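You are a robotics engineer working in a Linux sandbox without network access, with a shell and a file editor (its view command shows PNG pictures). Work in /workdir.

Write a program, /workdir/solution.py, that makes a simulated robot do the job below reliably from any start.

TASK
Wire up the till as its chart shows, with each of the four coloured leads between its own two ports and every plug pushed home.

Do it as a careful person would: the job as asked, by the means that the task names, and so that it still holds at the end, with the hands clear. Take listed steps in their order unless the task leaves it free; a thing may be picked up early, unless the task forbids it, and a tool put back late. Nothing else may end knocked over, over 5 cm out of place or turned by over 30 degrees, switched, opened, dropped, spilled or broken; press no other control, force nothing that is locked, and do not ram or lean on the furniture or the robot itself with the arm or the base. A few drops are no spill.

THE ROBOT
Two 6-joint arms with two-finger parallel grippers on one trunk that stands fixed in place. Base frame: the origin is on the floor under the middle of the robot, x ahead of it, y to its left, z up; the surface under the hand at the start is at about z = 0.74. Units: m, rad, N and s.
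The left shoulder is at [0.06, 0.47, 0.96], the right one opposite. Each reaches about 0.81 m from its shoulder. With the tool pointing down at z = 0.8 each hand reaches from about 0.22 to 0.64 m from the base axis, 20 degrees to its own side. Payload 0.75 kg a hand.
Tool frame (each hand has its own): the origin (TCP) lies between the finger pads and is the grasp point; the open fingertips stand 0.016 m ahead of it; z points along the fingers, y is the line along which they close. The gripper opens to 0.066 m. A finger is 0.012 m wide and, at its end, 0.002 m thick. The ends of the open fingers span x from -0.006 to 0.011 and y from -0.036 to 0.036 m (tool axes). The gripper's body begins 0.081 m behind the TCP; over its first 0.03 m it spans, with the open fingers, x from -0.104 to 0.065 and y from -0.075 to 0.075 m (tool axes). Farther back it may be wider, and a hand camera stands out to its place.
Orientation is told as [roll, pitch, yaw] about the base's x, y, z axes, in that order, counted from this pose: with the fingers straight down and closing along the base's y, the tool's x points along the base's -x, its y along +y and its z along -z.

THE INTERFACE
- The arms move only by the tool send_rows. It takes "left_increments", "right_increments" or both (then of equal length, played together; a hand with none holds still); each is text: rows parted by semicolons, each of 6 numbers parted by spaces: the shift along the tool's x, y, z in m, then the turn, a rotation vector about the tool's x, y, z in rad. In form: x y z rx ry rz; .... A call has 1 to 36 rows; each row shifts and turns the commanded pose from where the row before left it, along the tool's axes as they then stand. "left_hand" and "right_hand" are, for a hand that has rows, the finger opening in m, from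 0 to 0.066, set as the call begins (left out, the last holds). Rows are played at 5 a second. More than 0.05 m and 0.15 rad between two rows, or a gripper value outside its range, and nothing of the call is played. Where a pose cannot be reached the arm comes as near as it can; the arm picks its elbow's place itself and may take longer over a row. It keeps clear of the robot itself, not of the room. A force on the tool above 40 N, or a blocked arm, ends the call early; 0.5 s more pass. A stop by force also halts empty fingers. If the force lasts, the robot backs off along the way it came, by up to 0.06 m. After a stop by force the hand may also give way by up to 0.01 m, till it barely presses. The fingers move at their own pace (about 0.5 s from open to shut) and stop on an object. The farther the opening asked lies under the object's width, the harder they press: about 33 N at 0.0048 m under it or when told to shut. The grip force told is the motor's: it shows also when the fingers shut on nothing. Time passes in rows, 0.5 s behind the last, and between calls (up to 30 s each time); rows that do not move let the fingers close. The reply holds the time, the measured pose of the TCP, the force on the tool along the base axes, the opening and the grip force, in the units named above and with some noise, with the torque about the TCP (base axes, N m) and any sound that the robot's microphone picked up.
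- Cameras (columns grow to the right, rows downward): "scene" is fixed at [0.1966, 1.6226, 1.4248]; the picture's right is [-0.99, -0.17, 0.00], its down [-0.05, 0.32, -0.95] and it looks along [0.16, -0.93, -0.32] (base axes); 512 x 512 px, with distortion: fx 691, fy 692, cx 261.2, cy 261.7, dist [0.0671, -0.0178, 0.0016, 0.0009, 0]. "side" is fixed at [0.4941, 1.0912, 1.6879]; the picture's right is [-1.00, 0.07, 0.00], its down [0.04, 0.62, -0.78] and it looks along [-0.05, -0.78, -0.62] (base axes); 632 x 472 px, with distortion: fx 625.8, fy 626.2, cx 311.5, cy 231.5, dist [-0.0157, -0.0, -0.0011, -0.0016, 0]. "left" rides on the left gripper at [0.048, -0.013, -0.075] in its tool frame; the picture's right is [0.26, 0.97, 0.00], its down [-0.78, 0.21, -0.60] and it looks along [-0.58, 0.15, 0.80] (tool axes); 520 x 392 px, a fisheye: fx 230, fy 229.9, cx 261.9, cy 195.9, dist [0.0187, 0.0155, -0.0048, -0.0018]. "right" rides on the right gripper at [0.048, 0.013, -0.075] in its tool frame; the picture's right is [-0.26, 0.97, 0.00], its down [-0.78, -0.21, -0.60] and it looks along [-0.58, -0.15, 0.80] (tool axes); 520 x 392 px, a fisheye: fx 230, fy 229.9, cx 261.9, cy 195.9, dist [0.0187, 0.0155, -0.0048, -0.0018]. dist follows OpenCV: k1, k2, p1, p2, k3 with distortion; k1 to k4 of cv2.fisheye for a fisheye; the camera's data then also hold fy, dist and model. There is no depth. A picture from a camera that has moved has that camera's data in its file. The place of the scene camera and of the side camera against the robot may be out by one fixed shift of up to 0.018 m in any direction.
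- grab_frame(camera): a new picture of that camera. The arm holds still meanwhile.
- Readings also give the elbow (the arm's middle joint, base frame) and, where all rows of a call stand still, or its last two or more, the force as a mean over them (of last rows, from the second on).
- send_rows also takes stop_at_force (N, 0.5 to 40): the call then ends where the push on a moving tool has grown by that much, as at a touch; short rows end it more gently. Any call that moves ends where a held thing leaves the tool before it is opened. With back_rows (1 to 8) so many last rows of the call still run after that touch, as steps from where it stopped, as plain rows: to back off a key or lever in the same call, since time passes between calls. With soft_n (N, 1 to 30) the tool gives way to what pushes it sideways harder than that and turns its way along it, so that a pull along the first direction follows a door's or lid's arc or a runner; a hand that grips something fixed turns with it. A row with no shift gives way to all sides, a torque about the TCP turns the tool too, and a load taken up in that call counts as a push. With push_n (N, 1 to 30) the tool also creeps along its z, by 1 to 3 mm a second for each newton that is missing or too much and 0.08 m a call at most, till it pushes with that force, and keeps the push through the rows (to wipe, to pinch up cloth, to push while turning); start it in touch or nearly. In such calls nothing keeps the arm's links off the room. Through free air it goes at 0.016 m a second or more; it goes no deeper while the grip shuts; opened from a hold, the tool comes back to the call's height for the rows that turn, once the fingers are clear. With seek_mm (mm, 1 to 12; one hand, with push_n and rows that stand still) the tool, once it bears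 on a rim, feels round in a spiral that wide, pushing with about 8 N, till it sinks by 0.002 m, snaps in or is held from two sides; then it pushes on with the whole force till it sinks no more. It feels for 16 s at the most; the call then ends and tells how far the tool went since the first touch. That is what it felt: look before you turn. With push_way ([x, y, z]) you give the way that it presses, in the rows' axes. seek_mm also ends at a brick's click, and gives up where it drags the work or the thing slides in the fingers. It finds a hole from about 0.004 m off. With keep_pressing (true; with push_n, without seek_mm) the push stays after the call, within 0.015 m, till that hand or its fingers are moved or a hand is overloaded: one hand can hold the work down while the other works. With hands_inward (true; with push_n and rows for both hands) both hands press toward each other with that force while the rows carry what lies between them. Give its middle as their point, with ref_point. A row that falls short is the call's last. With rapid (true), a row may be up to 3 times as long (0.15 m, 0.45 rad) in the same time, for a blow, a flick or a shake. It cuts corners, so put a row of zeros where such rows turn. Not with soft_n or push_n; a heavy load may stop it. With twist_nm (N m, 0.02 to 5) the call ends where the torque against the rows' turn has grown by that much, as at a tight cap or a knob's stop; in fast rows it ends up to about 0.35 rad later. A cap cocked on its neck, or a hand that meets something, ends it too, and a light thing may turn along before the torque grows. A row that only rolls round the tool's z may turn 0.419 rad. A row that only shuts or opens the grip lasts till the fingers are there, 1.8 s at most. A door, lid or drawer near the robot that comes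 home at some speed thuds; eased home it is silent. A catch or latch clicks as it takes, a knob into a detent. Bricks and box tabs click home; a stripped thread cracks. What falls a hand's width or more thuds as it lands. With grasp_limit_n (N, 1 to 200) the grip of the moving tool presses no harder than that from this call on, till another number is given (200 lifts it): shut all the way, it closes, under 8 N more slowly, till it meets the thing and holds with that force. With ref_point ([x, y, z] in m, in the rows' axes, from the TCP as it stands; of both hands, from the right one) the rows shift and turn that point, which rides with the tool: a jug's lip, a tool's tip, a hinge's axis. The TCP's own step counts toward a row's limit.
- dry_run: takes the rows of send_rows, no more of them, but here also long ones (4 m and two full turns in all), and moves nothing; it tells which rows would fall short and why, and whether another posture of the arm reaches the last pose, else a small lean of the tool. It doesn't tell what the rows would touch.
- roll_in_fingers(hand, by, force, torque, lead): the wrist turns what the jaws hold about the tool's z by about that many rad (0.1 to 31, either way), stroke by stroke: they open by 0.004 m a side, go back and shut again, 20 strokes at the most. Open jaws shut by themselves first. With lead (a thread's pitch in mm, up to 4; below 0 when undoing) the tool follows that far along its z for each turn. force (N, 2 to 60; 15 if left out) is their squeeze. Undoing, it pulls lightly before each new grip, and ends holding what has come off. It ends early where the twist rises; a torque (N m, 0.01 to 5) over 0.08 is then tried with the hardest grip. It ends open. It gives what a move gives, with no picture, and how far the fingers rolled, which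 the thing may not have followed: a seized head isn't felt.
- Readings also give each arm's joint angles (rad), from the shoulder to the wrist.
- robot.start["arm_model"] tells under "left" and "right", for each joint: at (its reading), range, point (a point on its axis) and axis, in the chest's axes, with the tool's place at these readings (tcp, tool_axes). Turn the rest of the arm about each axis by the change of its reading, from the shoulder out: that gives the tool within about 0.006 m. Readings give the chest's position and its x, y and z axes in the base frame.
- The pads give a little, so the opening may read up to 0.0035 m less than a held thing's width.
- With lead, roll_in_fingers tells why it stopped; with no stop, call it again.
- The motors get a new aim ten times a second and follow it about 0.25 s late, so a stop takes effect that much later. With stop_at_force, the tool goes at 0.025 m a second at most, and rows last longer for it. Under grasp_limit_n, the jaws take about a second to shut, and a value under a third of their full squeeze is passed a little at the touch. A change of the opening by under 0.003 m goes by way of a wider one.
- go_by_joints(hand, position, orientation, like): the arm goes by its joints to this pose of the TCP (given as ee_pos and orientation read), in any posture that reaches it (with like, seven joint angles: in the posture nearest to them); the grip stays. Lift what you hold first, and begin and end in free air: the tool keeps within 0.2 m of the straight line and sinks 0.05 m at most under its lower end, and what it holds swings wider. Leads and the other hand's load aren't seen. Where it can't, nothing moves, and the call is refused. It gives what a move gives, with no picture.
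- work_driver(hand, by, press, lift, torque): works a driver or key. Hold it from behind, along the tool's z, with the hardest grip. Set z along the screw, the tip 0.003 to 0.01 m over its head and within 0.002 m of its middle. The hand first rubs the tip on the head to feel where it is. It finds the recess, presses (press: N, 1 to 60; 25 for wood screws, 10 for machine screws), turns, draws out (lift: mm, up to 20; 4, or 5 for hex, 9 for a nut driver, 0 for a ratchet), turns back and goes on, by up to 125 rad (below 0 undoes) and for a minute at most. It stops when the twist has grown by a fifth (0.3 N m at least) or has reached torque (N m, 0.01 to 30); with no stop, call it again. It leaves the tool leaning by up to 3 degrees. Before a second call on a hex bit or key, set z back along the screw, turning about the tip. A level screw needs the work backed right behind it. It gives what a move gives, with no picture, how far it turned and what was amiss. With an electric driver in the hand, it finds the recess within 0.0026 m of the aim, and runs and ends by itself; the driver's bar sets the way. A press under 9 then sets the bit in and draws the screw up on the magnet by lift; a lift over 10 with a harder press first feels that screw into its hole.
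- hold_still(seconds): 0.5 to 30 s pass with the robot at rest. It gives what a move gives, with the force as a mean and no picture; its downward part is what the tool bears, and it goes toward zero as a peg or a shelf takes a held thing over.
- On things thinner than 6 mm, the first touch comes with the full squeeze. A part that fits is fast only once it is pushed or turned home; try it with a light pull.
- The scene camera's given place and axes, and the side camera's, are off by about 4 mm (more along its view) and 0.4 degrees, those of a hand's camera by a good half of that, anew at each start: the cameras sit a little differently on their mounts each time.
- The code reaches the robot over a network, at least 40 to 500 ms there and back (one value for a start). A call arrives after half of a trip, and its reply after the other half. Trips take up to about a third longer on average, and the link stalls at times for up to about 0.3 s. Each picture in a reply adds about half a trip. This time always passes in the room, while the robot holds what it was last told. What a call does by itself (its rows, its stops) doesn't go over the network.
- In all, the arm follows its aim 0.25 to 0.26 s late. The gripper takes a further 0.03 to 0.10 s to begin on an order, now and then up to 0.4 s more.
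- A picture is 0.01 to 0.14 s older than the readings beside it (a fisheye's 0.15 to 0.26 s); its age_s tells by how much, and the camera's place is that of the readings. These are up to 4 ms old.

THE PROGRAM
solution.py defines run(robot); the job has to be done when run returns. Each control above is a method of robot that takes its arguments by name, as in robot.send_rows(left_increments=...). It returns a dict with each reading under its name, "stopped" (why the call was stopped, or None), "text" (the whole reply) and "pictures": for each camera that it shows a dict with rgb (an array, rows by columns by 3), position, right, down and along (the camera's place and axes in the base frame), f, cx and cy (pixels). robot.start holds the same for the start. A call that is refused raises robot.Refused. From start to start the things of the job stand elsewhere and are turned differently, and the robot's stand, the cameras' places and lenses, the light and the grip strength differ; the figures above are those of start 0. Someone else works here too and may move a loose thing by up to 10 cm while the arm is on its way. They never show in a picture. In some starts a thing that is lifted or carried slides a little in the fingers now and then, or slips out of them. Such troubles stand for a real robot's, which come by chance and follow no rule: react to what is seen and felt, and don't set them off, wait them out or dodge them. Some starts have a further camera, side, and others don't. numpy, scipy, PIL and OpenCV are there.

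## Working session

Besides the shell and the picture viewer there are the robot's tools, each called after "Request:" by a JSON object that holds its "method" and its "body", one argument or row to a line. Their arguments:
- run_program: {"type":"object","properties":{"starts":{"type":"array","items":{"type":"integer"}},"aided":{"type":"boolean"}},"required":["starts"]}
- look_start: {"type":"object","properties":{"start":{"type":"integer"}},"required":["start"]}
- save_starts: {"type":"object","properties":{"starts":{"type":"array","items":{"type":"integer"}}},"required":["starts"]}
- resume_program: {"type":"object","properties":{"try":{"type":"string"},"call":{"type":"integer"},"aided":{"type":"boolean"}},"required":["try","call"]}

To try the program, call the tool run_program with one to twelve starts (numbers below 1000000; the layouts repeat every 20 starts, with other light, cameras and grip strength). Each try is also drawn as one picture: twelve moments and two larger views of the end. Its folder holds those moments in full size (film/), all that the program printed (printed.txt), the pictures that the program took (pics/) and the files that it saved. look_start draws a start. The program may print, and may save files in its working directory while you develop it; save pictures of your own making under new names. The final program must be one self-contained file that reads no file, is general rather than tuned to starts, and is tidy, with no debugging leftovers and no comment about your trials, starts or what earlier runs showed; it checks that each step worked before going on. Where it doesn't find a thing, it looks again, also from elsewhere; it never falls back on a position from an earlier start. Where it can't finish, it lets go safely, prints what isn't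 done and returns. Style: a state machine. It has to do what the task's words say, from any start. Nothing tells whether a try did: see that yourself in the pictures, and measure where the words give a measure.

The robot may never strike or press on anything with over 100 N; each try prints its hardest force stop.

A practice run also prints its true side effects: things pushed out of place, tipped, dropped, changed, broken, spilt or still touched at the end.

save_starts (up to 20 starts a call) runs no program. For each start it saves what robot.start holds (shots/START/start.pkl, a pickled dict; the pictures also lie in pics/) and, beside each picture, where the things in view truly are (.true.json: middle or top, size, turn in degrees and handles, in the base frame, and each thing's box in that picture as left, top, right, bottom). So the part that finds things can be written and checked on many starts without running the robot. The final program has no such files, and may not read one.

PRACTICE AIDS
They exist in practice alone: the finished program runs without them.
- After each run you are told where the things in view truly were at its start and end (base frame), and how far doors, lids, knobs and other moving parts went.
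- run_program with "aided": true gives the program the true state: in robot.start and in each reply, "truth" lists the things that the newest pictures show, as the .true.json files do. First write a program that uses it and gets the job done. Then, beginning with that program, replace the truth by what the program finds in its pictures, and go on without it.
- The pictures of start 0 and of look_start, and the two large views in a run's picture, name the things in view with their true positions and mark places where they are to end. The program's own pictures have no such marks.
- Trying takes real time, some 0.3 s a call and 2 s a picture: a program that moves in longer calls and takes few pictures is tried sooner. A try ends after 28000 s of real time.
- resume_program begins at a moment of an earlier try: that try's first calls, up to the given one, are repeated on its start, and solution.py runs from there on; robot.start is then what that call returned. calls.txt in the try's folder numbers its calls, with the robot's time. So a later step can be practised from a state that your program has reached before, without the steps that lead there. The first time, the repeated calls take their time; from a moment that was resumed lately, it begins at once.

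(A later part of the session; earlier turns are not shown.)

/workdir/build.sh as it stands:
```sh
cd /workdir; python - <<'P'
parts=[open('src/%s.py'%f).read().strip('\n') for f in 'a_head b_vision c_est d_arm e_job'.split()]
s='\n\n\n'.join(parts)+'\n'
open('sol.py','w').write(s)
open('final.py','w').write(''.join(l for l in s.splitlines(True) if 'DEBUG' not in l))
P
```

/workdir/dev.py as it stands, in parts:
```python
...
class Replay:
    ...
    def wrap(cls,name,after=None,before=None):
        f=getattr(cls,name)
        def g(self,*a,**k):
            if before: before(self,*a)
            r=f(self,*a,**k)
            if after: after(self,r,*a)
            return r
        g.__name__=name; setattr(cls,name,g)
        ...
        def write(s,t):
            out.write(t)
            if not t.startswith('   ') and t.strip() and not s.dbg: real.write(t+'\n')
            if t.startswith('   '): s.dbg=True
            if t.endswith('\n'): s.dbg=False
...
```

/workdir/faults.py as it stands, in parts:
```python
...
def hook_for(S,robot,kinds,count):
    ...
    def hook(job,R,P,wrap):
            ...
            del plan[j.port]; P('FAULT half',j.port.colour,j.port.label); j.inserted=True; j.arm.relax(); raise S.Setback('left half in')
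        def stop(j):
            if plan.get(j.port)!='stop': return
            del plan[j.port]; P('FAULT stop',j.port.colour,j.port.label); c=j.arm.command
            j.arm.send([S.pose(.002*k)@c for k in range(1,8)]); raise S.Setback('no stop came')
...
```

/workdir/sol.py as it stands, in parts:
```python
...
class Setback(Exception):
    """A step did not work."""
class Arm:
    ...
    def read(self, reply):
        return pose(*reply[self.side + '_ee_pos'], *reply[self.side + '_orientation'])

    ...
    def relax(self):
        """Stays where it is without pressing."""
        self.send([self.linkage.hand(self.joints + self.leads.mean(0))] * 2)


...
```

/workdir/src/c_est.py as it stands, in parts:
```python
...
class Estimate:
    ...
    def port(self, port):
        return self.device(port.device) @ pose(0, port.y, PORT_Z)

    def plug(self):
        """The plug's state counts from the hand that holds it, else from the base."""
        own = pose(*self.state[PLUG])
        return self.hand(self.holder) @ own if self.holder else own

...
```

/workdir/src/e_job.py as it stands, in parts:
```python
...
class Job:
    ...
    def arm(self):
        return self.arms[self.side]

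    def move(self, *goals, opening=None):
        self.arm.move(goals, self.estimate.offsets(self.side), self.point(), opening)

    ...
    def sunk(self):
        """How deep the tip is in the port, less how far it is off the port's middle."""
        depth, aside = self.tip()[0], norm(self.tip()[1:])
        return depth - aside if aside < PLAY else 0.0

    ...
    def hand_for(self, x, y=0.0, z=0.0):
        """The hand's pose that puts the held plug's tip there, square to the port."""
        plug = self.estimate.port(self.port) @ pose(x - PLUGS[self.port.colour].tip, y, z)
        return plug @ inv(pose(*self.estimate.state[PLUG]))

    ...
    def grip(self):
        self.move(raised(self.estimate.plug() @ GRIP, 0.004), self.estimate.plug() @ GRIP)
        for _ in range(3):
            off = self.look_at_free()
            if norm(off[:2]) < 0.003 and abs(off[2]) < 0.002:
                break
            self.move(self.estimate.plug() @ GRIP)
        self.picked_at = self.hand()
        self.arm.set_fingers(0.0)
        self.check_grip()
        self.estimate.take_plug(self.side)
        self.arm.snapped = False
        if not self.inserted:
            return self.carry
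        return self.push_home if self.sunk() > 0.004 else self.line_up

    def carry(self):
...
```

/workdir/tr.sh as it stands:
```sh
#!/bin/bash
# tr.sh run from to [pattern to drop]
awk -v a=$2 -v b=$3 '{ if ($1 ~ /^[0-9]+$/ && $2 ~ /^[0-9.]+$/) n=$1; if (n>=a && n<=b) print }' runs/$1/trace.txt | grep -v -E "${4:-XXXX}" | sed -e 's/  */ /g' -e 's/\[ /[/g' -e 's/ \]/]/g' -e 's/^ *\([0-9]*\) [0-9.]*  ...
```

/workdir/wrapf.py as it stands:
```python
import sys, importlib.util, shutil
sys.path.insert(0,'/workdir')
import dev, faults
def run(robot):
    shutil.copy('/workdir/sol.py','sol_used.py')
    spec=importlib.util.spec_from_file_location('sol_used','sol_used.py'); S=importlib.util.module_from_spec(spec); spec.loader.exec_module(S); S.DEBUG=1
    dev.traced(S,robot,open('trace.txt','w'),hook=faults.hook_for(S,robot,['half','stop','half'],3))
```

```bash
cd /workdir && python - <<'P'
p='src/e_job.py'; s=open(p).read()
s=s.replace("""        return self.push_home if self.sunk() > 0.004 else self.line_up
""","""        hangs_by_tip = self.estimate.plug()[2, 0] > 0.25
        return self.line_up if hangs_by_tip else self.push_home
""")
open(p,'w').write(s)
p='faults.py'; s=open(p).read()
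s=s.replace("""        def stop(j):""","""        def hang(j):
            if plan.get(j.port)!='hang': return
            del plan[j.port]; P('FAULT hang',j.port.colour,j.port.label)
            j.move(j.hand_for(rng.uniform(.002,.004))); j.inserted=True; j.arm.relax(); raise S.Setback('left hanging')
        wrap(S.Job,'push_home',before=hang)
        def stop(j):""")
open(p,'w').write(s)
P
sh build.sh; sed -i "s/\['half','stop','half'\],3/['hang'],5/" wrapf.py; cp wrapf.py solution.py; cat dev.py | head -120
```

```text
"""dev wrapper: records calls, traces the job against the truth"""
import sys, pickle, time, io, traceback, contextlib
import numpy as np, cv2
from numpy.linalg import inv, norm
np.set_printoptions(precision=1,suppress=True,linewidth=220,sign=' ')
def pack(rep):
    r=dict(rep); r['pictures']={k:dict(v,rgb=cv2.imencode('.png',np.asarray(v['rgb']))[1]) for k,v in rep.get('pictures',{}).items()}; return r
def unpack(rep):
    r=dict(rep); r['pictures']={k:dict(v,rgb=cv2.imdecode(v['rgb'],1)) for k,v in rep.get('pictures',{}).items()}; return r
class Rec:
    def __init__(s,robot):
        s.r=robot; s.start=robot.start; s.Refused=robot.Refused; s.log=[('start',{},pack(robot.start))]; s.truth={}; s.t=0; s.n=0; s.last=None; s.note(robot.start); s.npic=0
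    def note(s,rep):
        s.t=rep.get('time_s',s.t); s.last=rep
        if rep.get('truth'):
            for t in rep['truth']:
                s.truth[t['name']]=[]
            for t in rep['truth']: s.truth[t['name']].append(t)
    def __getattr__(s,name):
        def call(**kw):
            s.n+=1
            try: rep=getattr(s.r,name)(**kw)
            except s.Refused as e:
                s.log.append((name,kw,str(e))); raise
            s.log.append((name,kw,pack(rep))); s.note(rep); return rep
        return call
class Replay:
    class Refused(Exception): pass
    class End(BaseException): pass
    def __init__(s,path): s.L=pickle.load(open(path,'rb')); s.start=unpack(s.L[0][2]); s.i=0
    def __getattr__(s,name):
        def call(**kw):
            s.i+=1
            if s.i>=len(s.L) or s.L[s.i][0]!=name: raise Replay.End(s.i)
            if isinstance(s.L[s.i][2],str): raise s.Refused(s.L[s.i][2])
            return unpack(s.L[s.i][2])
        return call
def traced(S,robot,out,prefix='',hook=None):
    R=Rec(robot); snaps=[]; P=lambda *a: print('%3d %5.1f'%(R.n,R.t),*a,file=out,flush=True)
    def true_port(port):
        t=R.truth.get(port.device.lower())
        if t: t=t[0]; return S.pose(*t['centre'][:2],.749,yaw=np.radians(t['yaw']+90))@S.pose(-.055,port.y,S.PORT_Z)
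    def true_plug(job):
        col=job.port.colour; T=R.truth.get(col+' plug'); tp=true_port(job.port)
        if not T or tp is None: return
        near=(tp@inv(job.estimate.port(job.port))@job.estimate.plug())[:3,3]
        t=min(T,key=lambda t:norm(np.array(t['centre'])-near))
        return inv(tp)@S.pose(*t['centre'],0,np.radians(90-t['tilt']),np.radians(t['yaw']+90))@S.pose(.02+S.PLUGS[col].tip/2)
    def where(job):
        if job.port is None: return ''
        e=S.numbers(inv(job.estimate.port(job.port))@job.estimate.plug()@S.pose(S.PLUGS[job.port.colour].tip)); o='tip %s %s'%(e[:3]*1000,np.degrees(e[3:]))
        t=true_plug(job) if R.last.get('truth') else None
        if t is not None: t=S.numbers(t); o+=' TRUE %s %s'%(t[:3]*1000,np.degrees(t[4:]))
        return o
    job=S.Job(R)
    def wrap(cls,name,after=None,before=None):
        f=getattr(cls,name)
        def g(self,*a,**k):
            if before: before(self,*a)
            r=f(self,*a,**k)
            if after: after(self,r,*a)
            return r
        g.__name__=name; setattr(cls,name,g)
    src=open(S.__file__).read(); import re
    for name in re.findall(r'def (\w+)\(self\)',src[src.index('# -- states'):]):
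        wrap(S.Job,name,before=lambda j,name=name:P('==',name,*((j.side,j.port.colour,j.port.label) if j.port and name in('inspect_port','recover') else ())))
    def snap(tag,E,r,side,pic,colour):
        snaps.append(dict(n=R.n,tag=tag,score=r,side=side,colour=colour,view=inv(E.camera(side))@E.plug(),holder=E.holder,state=E.state.copy(),port=inv(E.camera(side))@E.port(job.port)))
        P('  ',tag,np.round(np.float64(r),4).tolist(),where(job),('own %s'%((lambda v:np.r_[v[:3]*1000,np.degrees(v[3:])])(S.numbers(S.GRIP@inv(E.hand(side))@E.plug()))) if norm((inv(E.hand(side))@E.plug())[:3,3])<.06 else ''))
    depth=[0]
    def enter(*a): depth[0]+=1
    def leave(tag):
        def f(E,r,side,pic,c,*a):
            depth[0]-=1
            if not depth[0]: snap(tag,E,r,side,pic,getattr(c,'colour',c))
        return f
    for n in('see_plug','follow_plug','see_in_port'): wrap(S.Estimate,n,leave(n),enter)
    h0=[0]
    wrap(S.Estimate,'see_devices',lambda E,r,side,pic,*a:P('   letters',r,'jump',(inv(E.port(job.port))@E.hand(side))[:3,3]*1000-h0[0]),lambda E,side,pic,*a:h0.__setitem__(0,(inv(E.port(job.port))@E.hand(side))[:3,3]*1000))
    wrap(S.Estimate,'spot_label',lambda E,r,side,pic,port:P('   spot',r,E.state[S.STAND[port.device]]*1000))
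    wrap(S.Job,'press',lambda j,r,*st:P('   press',np.array(st[-1])*[1000,1000,1000,1],where(j),'F',j.arm.force,('snap' if j.arm.snapped else '')+' '+''.join('<%s>'%l[7:].upper() for l in R.last['text'].splitlines() if l.startswith('heard'))))
    wrap(S.Job,'move',lambda j,r,*g:P('   move off',(lambda v:np.r_[v[:3]*1000,np.degrees(v[3:])])(S.difference(g[-1],j.hand())),where(j) if j.estimate.holder else '','F',j.arm.force,'op',j.arm.opening,('snap' if j.arm.snapped else '')+' '+''.join('<%s>'%l[7:].upper() for l in R.last['text'].splitlines() if l.startswith('heard'))))
    if hook: hook(job,R,P,wrap)
    class Tee:
        def write(s,t):
            out.write(t)
            if not t.startswith('   ') and t.strip() and not s.dbg: real.write(t+'\n')
            if t.startswith('   '): s.dbg=True
            if t.endswith('\n'): s.dbg=False
        dbg=False
        def flush(s): pass
    real=sys.stdout
    try:
        with contextlib.redirect_stdout(Tee()): job.run()
    except Replay.End as e: print('replay ended',e)
    except Exception: traceback.print_exc(file=out); traceback.print_exc(file=real)
    finally:
        if not isinstance(robot,Replay): pickle.dump(R.log,open(prefix+'log.pkl','wb'))
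        pickle.dump(snaps,open(prefix+'snaps.pkl','wb'))
    return job
```

Request:
{"method": "run_program", "body": {
  "starts": [318,115,212,459],
  "aided": true
}}

```text
start 318: the program ran to its end; ended at 399 s after 298 calls; force stops 0; side effects: none; picture: runs/027_start318/film.png
truly, at the start (base frame, m): red lead middle [0.318, 0.38, 0.752]; red plug middle [0.407, 0.442, 0.756], turned -90.0 degrees; red plug middle [0.407, 0.318, 0.756], turned -90.0 degrees; grey lead middle [0.318, 0.2, 0.752]; grey plug middle [0.406, 0.262, 0.756], turned -90.0 degrees; grey plug middle [0.406, 0.138, 0.756], turned -90.0 degrees; blue lead middle [0.308, -0.03, 0.752]; blue plug middle [0.406, 0.08, 0.756], turned -90.0 degrees; blue plug middle [0.406, -0.14, 0.756], turned -90.0 degrees; yellow lead middle [0.308, -0.305, 0.752]; yellow plug middle [0.408, -0.195, 0.756], turned -90.0 degrees; yellow plug middle [0.408, -0.415, 0.756], turned -90.0 degrees; customer display middle [0.537, -0.22, 0.842], turned -90.0 degrees; till kit board middle [0.434, 0.015, 0.759], turned -90.0 degrees; till computer middle [0.537, 0.0, 0.798], turned -90.0 degrees; barcode scanner middle [0.537, -0.355, 0.831], turned -90.0 degrees
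truly, at the end (base frame, m): red lead middle [0.38, 0.334, 0.777]; red plug middle [0.468, 0.39, 0.791], turned -90.0 degrees; red plug middle [0.468, 0.276, 0.791], turned -90.0 degrees; grey lead middle [0.38, 0.144, 0.776]; grey plug middle [0.468, 0.204, 0.791], turned -90.0 degrees; grey plug middle [0.468, 0.085, 0.791], turned -90.0 degrees; blue lead middle [0.372, -0.109, 0.766]; blue plug middle [0.468, 0.0, 0.791], turned -90.0 degrees; blue plug middle [0.468, -0.22, 0.79], turned -90.0 degrees; yellow lead middle [0.38, -0.22, 0.773]; yellow plug middle [0.47, -0.085, 0.791], turned -90.0 degrees; yellow plug middle [0.47, -0.355, 0.791], turned -90.0 degrees; backup battery middle [0.538, 0.39, 0.819], turned -90.0 degrees; barcode scanner middle [0.539, -0.355, 0.831], turned -90.0 degrees; receipt printer middle [0.538, 0.24, 0.819], turned -90.0 degrees; customer display middle [0.539, -0.22, 0.842], turned -90.0 degrees
push_home: left hanging
push_home: left hanging
push_home: left hanging
push_home: left hanging
push_home: left hanging
8 of 8 plugs are home.

start 115: the program ran to its end; ended at 775 s after 458 calls; force stops 5, the hardest at 47 N; side effects: none; picture: runs/027_start115/film.png
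truly, at the start (base frame, m): red lead middle [0.268, 0.33, 0.752]; red plug middle [0.357, 0.392, 0.756], turned -90.0 degrees; red plug middle [0.357, 0.268, 0.756], turned -90.0 degrees; grey lead middle [0.268, 0.15, 0.752]; grey plug middle [0.356, 0.212, 0.756], turned -90.0 degrees; grey plug middle [0.356, 0.088, 0.756], turned -90.0 degrees; blue lead middle [0.258, -0.08, 0.752]; blue plug middle [0.356, 0.03, 0.756], turned -90.0 degrees; blue plug middle [0.356, -0.19, 0.756], turned -90.0 degrees; yellow lead middle [0.258, -0.355, 0.752]; yellow plug middle [0.358, -0.245, 0.756], turned -90.0 degrees; yellow plug middle [0.358, -0.465, 0.756], turned -90.0 degrees; receipt printer middle [0.487, 0.19, 0.819], turned -90.0 degrees; backup battery middle [0.487, 0.34, 0.819], turned -90.0 degrees; customer display middle [0.487, -0.27, 0.842], turned -90.0 degrees; till computer middle [0.487, -0.05, 0.798], turned -90.0 degrees
truly, at the end (base frame, m): red lead middle [0.334, 0.287, 0.777]; red plug middle [0.422, 0.344, 0.791], turned -90.0 degrees; red plug middle [0.422, 0.231, 0.791], turned -90.0 degrees; grey lead middle [0.335, 0.099, 0.775]; grey plug middle [0.422, 0.159, 0.791], turned -90.0 degrees; grey plug middle [0.423, 0.039, 0.791], turned -90.0 degrees; blue lead middle [0.355, -0.25, 0.754]; blue plug middle [0.408, -0.227, 0.782], turned -108.0 degrees; blue plug middle [0.414, -0.178, 0.756], turned -41.0 degrees; yellow lead middle [0.339, -0.221, 0.767]; yellow plug middle [0.426, -0.13, 0.791], turned -90.0 degrees; yellow plug middle [0.419, -0.373, 0.791], turned -104.0 degrees; backup battery middle [0.492, 0.344, 0.819], turned -90.0 degrees; barcode scanner middle [0.486, -0.388, 0.831], turned -102.0 degrees; customer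 display middle [0.481, -0.248, 0.842], turned -106.0 degrees; receipt printer middle [0.493, 0.195, 0.819], turned -90.0 degrees
push_home: left hanging
push_home: the tip is not in the port
push_home: left hanging
push_home: left hanging
reach_for_plug: the plug is no longer where it was
enter: the plug has slid too far in the fingers
recover: stopped in row 9 (right hand): the force on the tool passed its limit at 46 N (the readings are from after the stop); the commanded pose is now the measured one
push_home: left hanging
grip: the plug is no longer where it was
grip: the plug is no longer where it was
grip: the plug is no longer where it was
push_home: left hanging
reach_for_plug: stopped in row 14 (right hand): the force on the tool passed its limit at 40 N (the readings are from after the stop); the commanded pose is now the measured one
reach_for_plug: stopped in row 15 (right hand): the force on the tool passed its limit at 40 N (the readings are from after the stop); the commanded pose is now the measured one
reach_for_plug: stopped in row 15 (right hand): the force on the tool passed its limit at 47 N (the readings are from after the stop); the commanded pose is now the measured one
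grip: stopped in row 2 (right hand): the force on the tool passed its limit at 40 N (the readings are from after the stop); the commanded pose is now the measured one
Not done: the blue plug for TILL COMPUTER, port DISPLAY.
Not done: the blue plug for CUSTOMER DISPLAY, port VIDEO.
6 of 8 plugs are home.

start 212: the program ran to its end; ended at 417 s after 291 calls; force stops 0; side effects: none; picture: runs/027_start212/film.png
truly, at the start (base frame, m): red lead middle [0.317, 0.431, 0.752]; red plug middle [0.407, 0.492, 0.756], turned -90.0 degrees; red plug middle [0.407, 0.368, 0.756], turned -90.0 degrees; grey lead middle [0.317, 0.25, 0.752]; grey plug middle [0.406, 0.312, 0.756], turned -90.0 degrees; grey plug middle [0.406, 0.188, 0.756], turned -90.0 degrees; blue lead middle [0.308, 0.02, 0.752]; blue plug middle [0.406, 0.13, 0.756], turned -90.0 degrees; blue plug middle [0.407, -0.09, 0.756], turned -90.0 degrees; yellow lead middle [0.308, -0.255, 0.752]; yellow plug middle [0.409, -0.145, 0.756], turned -90.0 degrees; yellow plug middle [0.409, -0.365, 0.756], turned -90.0 degrees; till computer middle [0.537, 0.05, 0.798], turned -90.0 degrees; till kit board middle [0.434, 0.065, 0.759], turned -90.0 degrees; customer display middle [0.537, -0.17, 0.842], turned -90.0 degrees; receipt printer middle [0.537, 0.29, 0.819], turned -90.0 degrees
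truly, at the end (base frame, m): red lead middle [0.38, 0.383, 0.776]; red plug middle [0.468, 0.44, 0.791], turned -90.0 degrees; red plug middle [0.468, 0.326, 0.791], turned -89.0 degrees; grey lead middle [0.38, 0.195, 0.776]; grey plug middle [0.468, 0.254, 0.791], turned -90.0 degrees; grey plug middle [0.468, 0.135, 0.791], turned -90.0 degrees; blue lead middle [0.372, -0.059, 0.766]; blue plug middle [0.468, 0.05, 0.791], turned -90.0 degrees; blue plug middle [0.468, -0.169, 0.791], turned -90.0 degrees; yellow lead middle [0.38, -0.17, 0.773]; yellow plug middle [0.47, -0.035, 0.791], turned -90.0 degrees; yellow plug middle [0.47, -0.305, 0.791], turned -90.0 degrees; backup battery middle [0.538, 0.44, 0.819], turned -90.0 degrees; barcode scanner middle [0.539, -0.305, 0.831], turned -90.0 degrees; receipt printer middle [0.539, 0.29, 0.819], turned -90.0 degrees; customer display middle [0.539, -0.17, 0.842], turned -90.0 degrees
push_home: left hanging
push_home: left hanging
push_home: left hanging
push_home: left hanging
push_home: left hanging
8 of 8 plugs are home.

start 459: the program ran to its end; ended at 385 s after 268 calls; force stops 0; side effects: none; picture: runs/027_start459/film.png
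truly, at the start (base frame, m): red lead middle [0.268, 0.23, 0.752]; red plug middle [0.357, 0.292, 0.756], turned -90.0 degrees; red plug middle [0.357, 0.168, 0.756], turned -90.0 degrees; grey lead middle [0.268, 0.05, 0.752]; grey plug middle [0.356, 0.112, 0.756], turned -90.0 degrees; grey plug middle [0.356, -0.012, 0.756], turned -90.0 degrees; blue lead middle [0.258, -0.18, 0.752]; blue plug middle [0.356, -0.07, 0.756], turned -90.0 degrees; blue plug middle [0.356, -0.29, 0.756], turned -90.0 degrees; yellow lead middle [0.258, -0.455, 0.752]; yellow plug middle [0.358, -0.345, 0.756], turned -90.0 degrees; yellow plug middle [0.358, -0.565, 0.756], turned -90.0 degrees; receipt printer middle [0.487, 0.09, 0.819], turned -90.0 degrees; customer display middle [0.487, -0.37, 0.842], turned -90.0 degrees; barcode scanner middle [0.487, -0.505, 0.831], turned -90.0 degrees; till computer middle [0.487, -0.15, 0.798], turned -90.0 degrees
truly, at the end (base frame, m): red lead middle [0.33, 0.182, 0.775]; red plug middle [0.418, 0.24, 0.79], turned -90.0 degrees; red plug middle [0.418, 0.126, 0.791], turned -89.0 degrees; grey lead middle [0.33, -0.005, 0.775]; grey plug middle [0.418, 0.054, 0.791], turned -90.0 degrees; grey plug middle [0.418, -0.065, 0.791], turned -90.0 degrees; blue lead middle [0.322, -0.259, 0.766]; blue plug middle [0.418, -0.15, 0.791], turned -90.0 degrees; blue plug middle [0.418, -0.37, 0.791], turned -90.0 degrees; yellow lead middle [0.33, -0.37, 0.774]; yellow plug middle [0.42, -0.235, 0.791], turned -90.0 degrees; yellow plug middle [0.42, -0.505, 0.791], turned -91.0 degrees; customer display middle [0.488, -0.37, 0.842], turned -90.0 degrees; barcode scanner middle [0.488, -0.505, 0.831], turned -90.0 degrees; backup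 battery middle [0.488, 0.24, 0.819], turned -90.0 degrees; till computer middle [0.488, -0.15, 0.798], turned -90.0 degrees
push_home: left hanging
push_home: left hanging
push_home: left hanging
push_home: left hanging
push_home: left hanging
8 of 8 plugs are home.
```

```bash
cd /workdir && grep -n "FAULT\|^[a-z_]*: " runs/027_start115/trace.txt | cut -c1-140; ./tr.sh 027_start115 8 130 'steady|letters|spot|== next_port|== reach_for|lying' | head -190
```

```text
40: 18  31.7 FAULT hang yellow DATA
42:push_home: left hanging
95:push_home: the tip is not in the port
183: 91 138.3 FAULT hang yellow SCANNER
185:push_home: left hanging
249:125 187.2 FAULT hang blue DISPLAY
251:push_home: left hanging
341:reach_for_plug: the plug is no longer where it was
388:enter: the plug has slid too far in the fingers
390:recover: stopped in row 9 (right hand): the force on the tool passed its limit at 46 N (the readings are from after the stop); the comma
431:212 342.3 FAULT hang blue VIDEO
433:push_home: left hanging
451:grip: the plug is no longer where it was
475:grip: the plug is no longer where it was
499:grip: the plug is no longer where it was
541:265 416.0 FAULT hang grey DATA
543:push_home: left hanging
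781:reach_for_plug: stopped in row 14 (right hand): the force on the tool passed its limit at 40 N (the readings are from after the stop); t
799:reach_for_plug: stopped in row 15 (right hand): the force on the tool passed its limit at 40 N (the readings are from after the stop); t
835:reach_for_plug: stopped in row 15 (right hand): the force on the tool passed its limit at 47 N (the readings are from after the stop); t
857:grip: stopped in row 2 (right hand): the force on the tool passed its limit at 40 N (the readings are from after the stop); the commande
8 follow_plug 0.5516 tip [-47.8 -61.1 -35.] [-0.3 -0.1 -3.6] TRUE [-47.5 -60. -35.] [0. 0.] own [-2.1 -1. -0.1 0.3 -0.2 -2.7]
9 == carry
10 move off [2.1 0.5 5.1 -0. -1. -0.1] tip [-45.4 -59. 10.6] [-0.1 -1. -0.1] TRUE [-43.5 -59.5 11.5] [-1. 1.] F [2.8 0.8 -8.3] op 0.0149 
11 follow_plug 0.5304 tip [-43.2 -59.5 10.9] [0.5 -0.3 -0.3] TRUE [-43.5 -59.5 11.5] [-1. 1.] own [-2.7 -0.3 0.2 0.4 0.2 -0.3]
12 move off [-0.7 -0.4 -0.6 0.1 0.1 0.1] tip [-12.7 -0.3 0.4] [0.1 0.1 0.1] TRUE [-14.5 -0.5 0.] [0. 1.] F [-4.2 -0.7 3.5] op 0.0149 
13 follow_plug 0.6257 tip [-13.6 -0.7 0.5] [0.1 0.5 0.1] TRUE [-14.5 -0.5 0.] [0. 1.] own [-2.2 -0.4 0.1 0.5 0.4 -0.4]
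13 == line_up
14 move off [-0.1 0.2 -1.6 0.1 0.1 -0.] tip [-6.1 0.2 -1.7] [0.1 0.1 -0.] TRUE [-7.5 0.5 -1.5] [-1. 1.] F [-4.3 0. 3.9] op 0.0149 
15 follow_plug 0.6044 tip [-6.8 0.1 -1.6] [-0. -0.5 -0.] TRUE [-7.5 0.5 -1.5] [-1. 1.] own [-2.3 -0.5 0.1 0.5 -0.3 -0.4]
16 move off [0.5 -0.9 1.2 0.1 -0. 0.2] tip [-3.5 -0.8 1.2] [0.1 -0. 0.2] TRUE [-5.5 -0.5 1.] [0. 1.] F [-2.4 0.6 -7.1] op 0.0149 
17 move off [-0. -0.2 0.4 -0.1 -0.3 -0.] tip [-2.9 -0.2 0.6] [-0.1 -0.3 -0.] TRUE [-4.5 0.5 0.] [0. 1.] F [-2.5 -2.2 3.7] op 0.0149 
17 == enter
18 press [4. 0. 0. 8.] tip [5.9 -0.7 1.2] [0.1 -0.1 -0.1] TRUE [4.5 0.5 0.5] [1. 1.] F [-8. -0.9 0.4] 
18 FAULT hang yellow DATA
19 move off [1.1 -0.7 0.7 -0. -0.2 0.1] tip [4.5 -0.7 0.9] [-0. -0.2 0.1] TRUE [3.5 -0.5 -0.5] [1. 1.] F [5.3 1. 4.5] op 0.0149 
push_home: left hanging
20 == recover right yellow DATA
22 move off [-0.2 -0.6 1.4 0.1 -0.2 0.1] F [5.8 1.9 -3.8] op 0.0398 
22 == inspect_port right yellow DATA
23 move off [0.8 1.2 1.4 0.4 -0.5 -0.1] F [5. 1.6 -4.4] op 0.0656 
24 see_in_port [0.0446, 0.0097] tip [1.7 0.3 0.5] [0.4 -28.3 -1.4] TRUE [-1.5 6.3 -35.] [0. 16.] 
24 == find_plug
25 move off [0.7 1.2 1.6 -0.2 -0.4 0.] F [-4.4 0.6 2.8] op 0.0399 
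26 follow_plug 0.8019 tip [-1.2 5.9 -34.9] [0. -0.1 15.6] TRUE [-1.5 6.3 -35.] [0. 16.] own [0.7 -0.3 -25.7 0.3 0.2 0.6]
26 == grip
27 move off [-0.4 -0.8 -0.3 -0.3 0.1 -0.] F [-3.6 -0.3 5.5] op 0.0399 
28 follow_plug 0.6683 tip [-0.7 6.4 -35.] [0.1 0. 16.2] TRUE [-1.5 6.3 -35.] [0. 16.] own [2.1 0.7 0.4 0.5 -0. 0.7]
29 == carry
30 move off [0.1 -0.3 1.6 -0. -0. -0.1] tip [-17.8 4.6 6.6] [-0. -0. -0.1] TRUE [-18.5 5.9 6.5] [1. 2.] F [4.1 0.9 -7.3] op 0.0148 
31 follow_plug 0.6515 tip [-17.8 4.8 6.4] [0.2 1. -0.] TRUE [-18.5 5.9 6.5] [1. 2.] own [0.9 -0.5 -0. 0.2 1.3 0.]
32 move off [1.1 0.2 -0.5 -0.1 0.2 0.3] tip [-11. 0.3 0.4] [-0.1 0.2 0.3] TRUE [-13.5 1.9 0.] [0. 2.] F [-2.3 -1.1 2.9] op 0.0147 
33 follow_plug 0.6755 tip [-11.9 0.5 0.2] [0.2 0. 0.2] TRUE [-12.5 0.9 1.] [0. 2.] own [1.2 -0.6 0. 0.5 1. -0.]
33 == line_up
34 move off [0.8 -0.4 0.7 -0.2 -0.1 -0.3] tip [-5.1 -0.6 0.8] [-0.2 -0.1 -0.3] TRUE [-6.5 -0.1 1.] [0. 2.] F [-4. -1.3 2.6] op 0.0147 
35 follow_plug 0.7317 tip [-5.2 -1.3 1.] [0.2 -0.5 -0.5] TRUE [-6.5 -0.1 1.] [0. 2.] own [1.3 -0.6 0. 0.9 0.7 -0.1]
36 move off [0.8 -0.7 0.1 0.2 -0.1 -0.5] tip [-3.2 -0.9 0.1] [0.2 -0.1 -0.5] TRUE [-5.5 0.9 0.] [0. 2.] F [-4.1 -1.7 3.2] op 0.0147 
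37 move off [-0. -0.5 -0.3 -0.2 -0. -0.2] tip [-3. -0.7 -0.3] [-0.2 -0. -0.2] TRUE [-5.5 0.9 -1.] [0. 2.] F [-3. -2. 2.8] op 0.0147 
38 move off [-0.3 -0.2 -0.2 -0.2 -0.1 -0.1] tip [-2.8 -0.3 -0.1] [-0.2 -0.1 -0.1] TRUE [-4.5 1.9 -1.] [0. 2.] F [-2.4 -0.6 2.7] op 0.0147 
38 == enter
39 press [4. 0. 0. 8.] tip [2.8 0.4 0.2] [-0.1 0.3 0.1] TRUE [0.5 1.9 -0.5] [1. 2.] F [-15. -2.6 5.2] 
40 follow_plug 0.6991 tip [2.1 0.7 -0.1] [0. 0.2 0.1] TRUE [0.5 1.9 -0.5] [1. 2.] own [1.5 -0.7 0. 1. 0.5 -0.1]
40 == push_home
41 press [5.1 0.7 -0.1 8.] tip [3.6 1. -0.6] [0. 0.3 0.1] TRUE [0.5 1.9 -1.5] [1. 2.] F [-16.5 -2.1 4.4] 
42 press [6.6 1. -0.6 10.] tip [3.8 1. -1.6] [-0. 0.5 0.3] TRUE [0.5 1.9 -1.5] [1. 2.] F [-19.9 -1.6 8.] 
43 press [6.6 1. -1.6 12.] tip [4. 1.1 -2.5] [-0.1 0.6 0.4] TRUE [0.5 1.9 -2.5] [1. 2.] F [-22.3 -2.8 7.3] 
44 press [6.6 1.1 -2.5 14.] tip [4.1 1.4 -3.8] [-0. 0.5 0.2] TRUE [0.5 2.9 -3.] [0. 2.] F [-23.6 -4. 10.9] 
45 press [6.6 1.4 -3. 16.] tip [4.2 1.6 -4.1] [-0. 0.6 0.3] TRUE [0.5 2.9 -4.] [0. 2.] F [-25.1 -3.8 11.] 
46 press [6.6 1.6 -3. 18.] tip [4.3 1.7 -4.2] [-0.1 0.6 0.4] TRUE [0.5 2.9 -4.] [0. 2.] F [-27. -4.1 8.5] 
47 press [6.6 1.7 -3. 20.] tip [4.7 2.2 -4.6] [0.1 0.6 0.3] TRUE [0.5 3.5 -3.5] [-1. 1.] F [-27. -4.3 9.4] 
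48 press [6.6 2.2 -3. 22.] tip [4.9 2.1 -4.5] [0.1 0.6 0.3] TRUE [0.5 3.5 -3.5] [-1. 1.] F [-29.6 -4.2 6.] 
push_home: the tip is not in the port
48 == recover right yellow DATA
49 move off [-1.6 -0.9 -1.3 -0.1 0.5 -0.4] tip [-2.4 3.6 -32.6] [0.8 1. 15.2] TRUE [-7.5 3.3 -32.] [0. 16.] F [-2.9 -0.3 4.] op 0.0148 
51 move off [1.3 -0.8 1.6 0. -0.4 0.1] F [3.7 0.4 -6.9] op 0.04 
51 == inspect_port right yellow DATA
52 move off [0.6 1.5 3. 0.4 -0.4 0.1] F [4.5 1.2 -3.5] op 0.0659 
53 see_in_port [0.0272, 0.0113] tip [0.9 -0. 0.3] [-0. -20.1 -0.] TRUE [-6.7 4.7 -35.] [0. 17.] 
53 == find_plug
54 move off [-0.5 -0.2 0.5 0.1 -0. 0.4] F [-4.3 1.4 2.3] op 0.0398 
55 follow_plug 0.8067 tip [-6. 4. -34.9] [0.1 -0.1 16.1] TRUE [-6.7 4.7 -35.] [0. 17.] own [1.3 0.8 -24.2 0.2 -0.2 0.8]
55 == grip
56 move off [-0.9 -0.7 -0.6 0.1 0.2 -0.] F [-3. -1.7 6.5] op 0.0398 
57 follow_plug 0.6279 tip [-5.6 4.3 -35.] [0. 0. 16.4] TRUE [-6.7 4.7 -35.] [0. 17.] own [2.5 0.1 1. -0. 0.1 0.2]
58 == carry
59 move off [-0.8 -0.2 0.2 0.1 -0.2 0.] tip [-18.8 3.4 5.3] [0.1 -0.2 0.] TRUE [-19.5 4.5 5.] [0. 1.] F [2.2 0.8 -7.6] op 0.0149 
60 follow_plug 0.7021 tip [-18. 3.8 5.7] [0.8 0.1 -0.4] TRUE [-19.5 4. 6.] [0. 0.] own [1.3 -0.4 1. 0.6 0.7 -0.3]
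61 move off [-1.3 0.1 -1.5 -0. 0. 0.2] tip [-13.3 0.3 -0.5] [-0. 0. 0.2] TRUE [-15.5 0.5 -1.] [0. 1.] F [-3.5 -1.3 3.7] op 0.0149 
62 follow_plug 0.6326 tip [-14.4 0.1 -0.6] [0.3 -0.7 -0.] TRUE [-15.5 0.5 -1.] [0. 1.] own [1.4 -0.5 1.1 1. -0.2 -0.5]
62 == line_up
63 move off [-0.2 0.9 -0.1 0.4 -0.1 0.1] tip [-6.2 1. -0.] [0.4 -0.1 0.1] TRUE [-8.5 1.5 0.] [0. 1.] F [-3.6 -1.6 0.9] op 0.0149 
64 follow_plug 0.6931 tip [-6.7 0.8 -0.4] [0.3 0.2 0.1] TRUE [-8.5 1.5 0.] [0. 1.] own [1.7 -0.6 1.1 1. 0. -0.5]
65 move off [0.5 0.6 0.4 0.2 -0.1 0.1] tip [-3.5 0.7 0.4] [0.2 -0.1 0.1] TRUE [-5.5 1.5 0.] [0. 1.] F [-3.2 -2. 3.9] op 0.0149 
66 move off [-0.2 0.7 -1. 0.1 0. 0.1] tip [-3.2 0.8 -1.] [0.1 0. 0.1] TRUE [-5.5 1.5 -1.] [0. 1.] F [-3.5 -1.3 4.4] op 0.0149 
67 move off [0.6 1.1 0.4 0.1 -0.6 0.2] tip [-1.8 1.2 0.7] [0.1 -0.6 0.2] TRUE [-4.5 1.5 0.] [0. 1.] F [1.8 1.7 1.9] op 0.0149 
67 == enter
68 press [4. 0. 0. 8.] tip [5.6 -0.6 0.9] [0.1 -0.2 -0.3] TRUE [4.5 0.5 0.5] [1. 1.] F [-6.5 -2.9 2.7] 
68 == push_home
69 press [8.6 -0.6 0.9 8.] tip [9.5 -0.4 0.6] [-0. 0. 0.1] TRUE [6.5 0.5 0.5] [1. 1.] F [-13.1 -0.8 2.4] 
70 press [12.5 -0.4 0.6 10.] tip [12.3 -0.3 0.8] [0. 0.2 0.] TRUE [9.5 0.5 0.1] [2. 1.] F [-15.2 -2.4 2.4] 
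71 press [15.3 -0.3 0.8 12.] tip [15.1 -0.3 0.6] [0.1 0.3 -0.1] TRUE [12.5 0.5 0.1] [2. 1.] F [-14.6 -2.6 3.6] snap <SNAP>
72 press [18.1 -0.3 0.6 14.] tip [16. -0.1 -0.4] [0.2 0.8 -0.1] TRUE [12.5 0. -0.5] [1. 0.] F [-28.9 -4.4 8.6] snap 
72 == let_go
75 move off [-0.5 0.4 0.3 0. -0. 0.1] F [5.5 1.3 -3.9] op 0.0399 snap 
76 see_in_port [0.8288, -0.0005] tip [13.5 -0.1 -0.] [-0.1 -0.1 -0.6] TRUE [12.5 0. 0.] [0. 0.] 
 seat 0.83 gap -0.5 True
76 == inspect_port right yellow SCANNER
77 move off [-2.1 0.1 -0.8 0.3 0.6 -0.3] F [-1.1 -5.3 2.4] op 0.0656 snap 
78 see_in_port [-0.0, -0.0] tip [13. -0. 0.] [0. 0. -0.] TRUE [-47.5 -111.4 -35.] [0. -3.] 
78 == find_plug
79 move off [-0.8 1.7 1.1 0.3 -0.2 0.] F [0.2 1.5 2.5] op 0.0401 snap 
80 follow_plug 0.7834 tip [-47.4 -111.3 -34.9] [-0.1 -0.2 -4.7] TRUE [-47.5 -111.4 -35.] [0. -3.] own [1.9 -2.6 -25.2 -0.4 -0.1 -4.7]
80 == grip
81 move off [-0.4 1. -0.4 0.3 0.1 -0.2] F [-1.5 -4.1 4.] op 0.0401 snap 
82 follow_plug 0.6508 tip [-47.1 -110.6 -35.] [-0.2 -0. -3.8] TRUE [-47.5 -111.4 -35.] [0. -3.] own [1.5 -0.7 1. -0.2 0. 1.]
83 == carry
84 move off [-1.2 1.4 -0.3 -0.1 -0. 0.1] tip [-48.2 -108.5 4.7] [-0.1 -0. 0.1] TRUE [-47.5 -109.5 5.5] [-1. 1.] F [2.3 4. -5.4] op 0.0151 
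85 follow_plug 0.6565 tip [-48.2 -109.3 5.8] [0.3 -0.8 -0.] TRUE [-47.5 -109.5 5.5] [-1. 1.] own [0.9 -0.3 1.4 0.4 -0.3 -0.3]
86 move off [-1.8 0.2 -2. -0.2 0.2 0.4] tip [-13.8 0.4 -1.1] [-0.2 0.2 0.4] TRUE [-13.5 -0.1 -1.] [0. 2.] F [-3.1 -5.4 2.5] op 0.0151 
87 follow_plug 0.7231 tip [-13.6 -0.6 -0.6] [-0.3 -0.4 0.5] TRUE [-13.5 -0.1 -1.] [0. 2.] own [1.1 -0.4 1.4 0.4 -0.8 -0.3]
87 == line_up
88 move off [-1.3 -0.7 -0.3 0.2 -0.1 -0.] tip [-7.3 -0.7 -0.3] [0.1 -0.1 -0.] TRUE [-8.5 0.5 -1.] [0. 1.] F [-2.7 -5. 1.7] op 0.0151 
89 follow_plug 0.7707 tip [-7.7 -0.5 -0.6] [-0. -0.4 0.] TRUE [-8.5 0.5 -1.] [0. 1.] own [1.4 -0.5 1.4 0.4 -1.1 -0.3]
90 move off [-0.1 0.1 0.1 -0. -0.3 0.] tip [-4. 0.1 0.2] [-0. -0.3 0.] TRUE [-5.5 0.5 0.] [0. 1.] F [-3.3 -5.3 2.1] op 0.0151 
90 == enter
91 press [4. 0. 0. 8.] tip [7.2 -0.9 0.2] [0.2 0.1 -0.4] TRUE [6.5 0.5 -0.5] [1. 1.] F [-7. -4.1 2.6] 
91 FAULT hang yellow SCANNER
92 move off [1.6 -0.2 0.1 -0.2 -0.4 -0.5] tip [4.6 -0.6 0.4] [-0.2 -0.4 -0.5] TRUE [3.5 0.5 0.] [0. 1.] F [2.7 -0.1 2.9] op 0.0151 
push_home: left hanging
93 == recover right yellow SCANNER
95 move off [-1.7 -1.6 -4.3 -0.3 0.6 0.1] F [3.6 5.2 -4.2] op 0.04 
95 == inspect_port right yellow SCANNER
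96 move off [-1. -0.4 -1.4 -0.2 0.2 0.3] F [2.5 6.9 -4.1] op 0.0658 
97 see_in_port [0.9246, 0.0153] tip [-2.4 -0.4 1.1] [-0.3 -6.3 2.5] TRUE [2.1 0.3 -0.3] [-8. 5.] 
98 move off [0.1 1.6 0.8 0.2 -0. -0.3] F [-3.2 -5. 2.9] op 0.0399 
99 see_in_port [0.7995, 0.0114] tip [1.5 -0.1 0.4] [-0.4 -7.7 4.] TRUE [2.1 0.3 -0.3] [-8. 5.] own [2.3 -1.1 -27.1 0. -1.5 1.7]
99 == grip
100 move off [0.6 1. 0.9 -0. -0.3 0.2] F [0.2 1.1 2.3] op 0.0399 
101 see_in_port [0.4315, 0.0107] tip [2.1 -0.6 0.4] [0. -9. 1.2] TRUE [2.1 0.3 -0.3] [-8. 5.] own [0.3 -1. -1.1 0.1 -1. -3.]
102 == push_home
103 press [5. 1.2 0.4 8.] tip [6.1 0.6 -0.3] [-0.1 -0. 0.] TRUE [7.5 0. 0.] [0. 0.] F [-7.2 -0.2 -3.4] 
104 press [9.1 0.6 -0.3 10.] tip [9.6 0.8 -0.1] [0.6 0.5 0.3] TRUE [10.5 0. 0.] [0. 0.] F [-10.6 -0.3 -4.3] 
105 press [12.6 0.8 -0.1 12.] tip [12. 0.5 -0.6] [0.3 0.3 0.2] TRUE [13.5 0. 0.] [0. 0.] F [-14.1 -4.2 1.] snap <SNAP>
106 press [15. 0.5 -0.6 14.] tip [12.7 0.7 -0.7] [0. 0.7 -0.2] TRUE [13.5 -0.5 0.] [0. -1.] F [-25. -10.8 6.9] snap 
106 == let_go
109 move off [-0.4 -0.8 -2.4 0.1 0.3 -0.2] F [4.1 5.9 -3.2] op 0.0401 snap 
110 see_in_port [0.8665, -0.0002] tip [13.2 -0.2 -0.] [-0.1 0.1 -0.2] TRUE [13.5 0. 0.] [0. 0.] 
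 seat 0.87 gap -0.2 True
110 == inspect_port right blue DISPLAY
111 move off [-3. -0.3 -0.2 0. 0.3 -0.3] F [-1.5 -7.4 1.5] op 0.0659 snap 
112 see_in_port [-0.0, 0.0] tip [9. 0. 0.] [0. 0. -0.] TRUE [-51.5 80. -35.] [0. 0.] 
112 == find_plug
113 move off [-1.3 -0.8 -2.4 -0.3 0. -0.1] F [-2.7 -8.7 2.2] op 0.0397 snap 
114 follow_plug 0.9506 tip [-50.7 80.2 -35.1] [-0.1 -0.1 -0.2] TRUE [-51.5 80. -35.] [0. 0.] own [2.6 -0.1 -22.4 0.4 -0.3 -3.1]
114 == grip
115 move off [-0.5 1.2 -0.4 0.2 0.2 0.2] F [-3.2 -9. 4.1] op 0.0397 snap 
116 follow_plug 0.8013 tip [-49.9 79.9 -35.1] [-0.4 -0.1 -0.2] TRUE [-51.5 80. -35.] [0. 0.] own [1.9 -1.3 0.6 -0.5 -0.4 -0.]
117 == carry
118 move off [-1.7 -1.7 -10. -0.8 0.5 0.2] tip [-51.7 80.3 -5.3] [-0.8 0.5 0.2] TRUE [-53.5 80. -5.4] [1. 0.] F [2.1 9.1 -4.8] op 0.0198 
119 follow_plug 0.5955 tip [-52.3 80.1 -4.6] [-1.1 0.6 0.2] TRUE [-53.5 80. -5.4] [1. 0.] own [0.6 -0.3 1. -0.2 -0.2 -0.]
120 move off [2.6 2.7 0. 0.1 -0.1 0.] tip [-9.4 2.7 1.1] [0.1 -0.1 0.] TRUE [-11.5 3. 0.] [0. 0.] F [-1.1 -2.8 1.4] op 0.0198 
121 follow_plug 0.7399 tip [-10.5 2.9 0.1] [0.1 0.4 -0.1] TRUE [-11.5 3. 0.] [0. 0.] own [0.7 -0.4 1.1 -0.1 0.2 -0.1]
121 == line_up
122 move off [1.1 1.4 0.7 0.4 0.2 -0.1] tip [-5. 1.4 0.6] [0.4 0.2 -0.1] TRUE [-6.5 1. 0.] [0. 0.] F [-0.2 0.9 1.8] op 0.0198 
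123 follow_plug 0.7921 tip [-5.8 1.5 0.3] [0.3 0.2 -0.] TRUE [-6.5 1. 0.] [0. 0.] own [0.8 -0.4 1. -0. 0.2 -0.1]
124 move off [0.4 0.3 0.3 0.4 0.2 -0.1] tip [-3.7 0.4 0.2] [0.5 0.2 -0.1] TRUE [-5.5 1. 0.] [0. 0.] F [-0.7 0.7 1.8] op 0.0198 
124 == enter
125 press [4. 0. 0. 8.] tip [4.6 -1.1 0.2] [0.1 0. -0.1] TRUE [2.5 -0.6 0.] [0. 1.] F [-9.3 -5.8 2.7] 
125 FAULT hang blue DISPLAY
126 move off [-0.2 -1.1 0.4 -0.3 0.1 -0.1] tip [3.3 -1.2 0.3] [-0.3 0.1 -0.1] TRUE [1.5 -0.6 0.] [0. 1.] F [-1.1 -4.7 1.9] op 0.0198 
push_home: left hanging
127 == recover right blue DISPLAY
129 move off [1.2 0.3 0.2 0. 0.1 -0.1] F [3.7 6.7 -4.] op 0.0397 
129 == inspect_port right blue DISPLAY
130 move off [0.6 -0.3 2.4 0.3 -0.2 -0.1] F [1.9 6.4 -3.6] op 0.0659 
```

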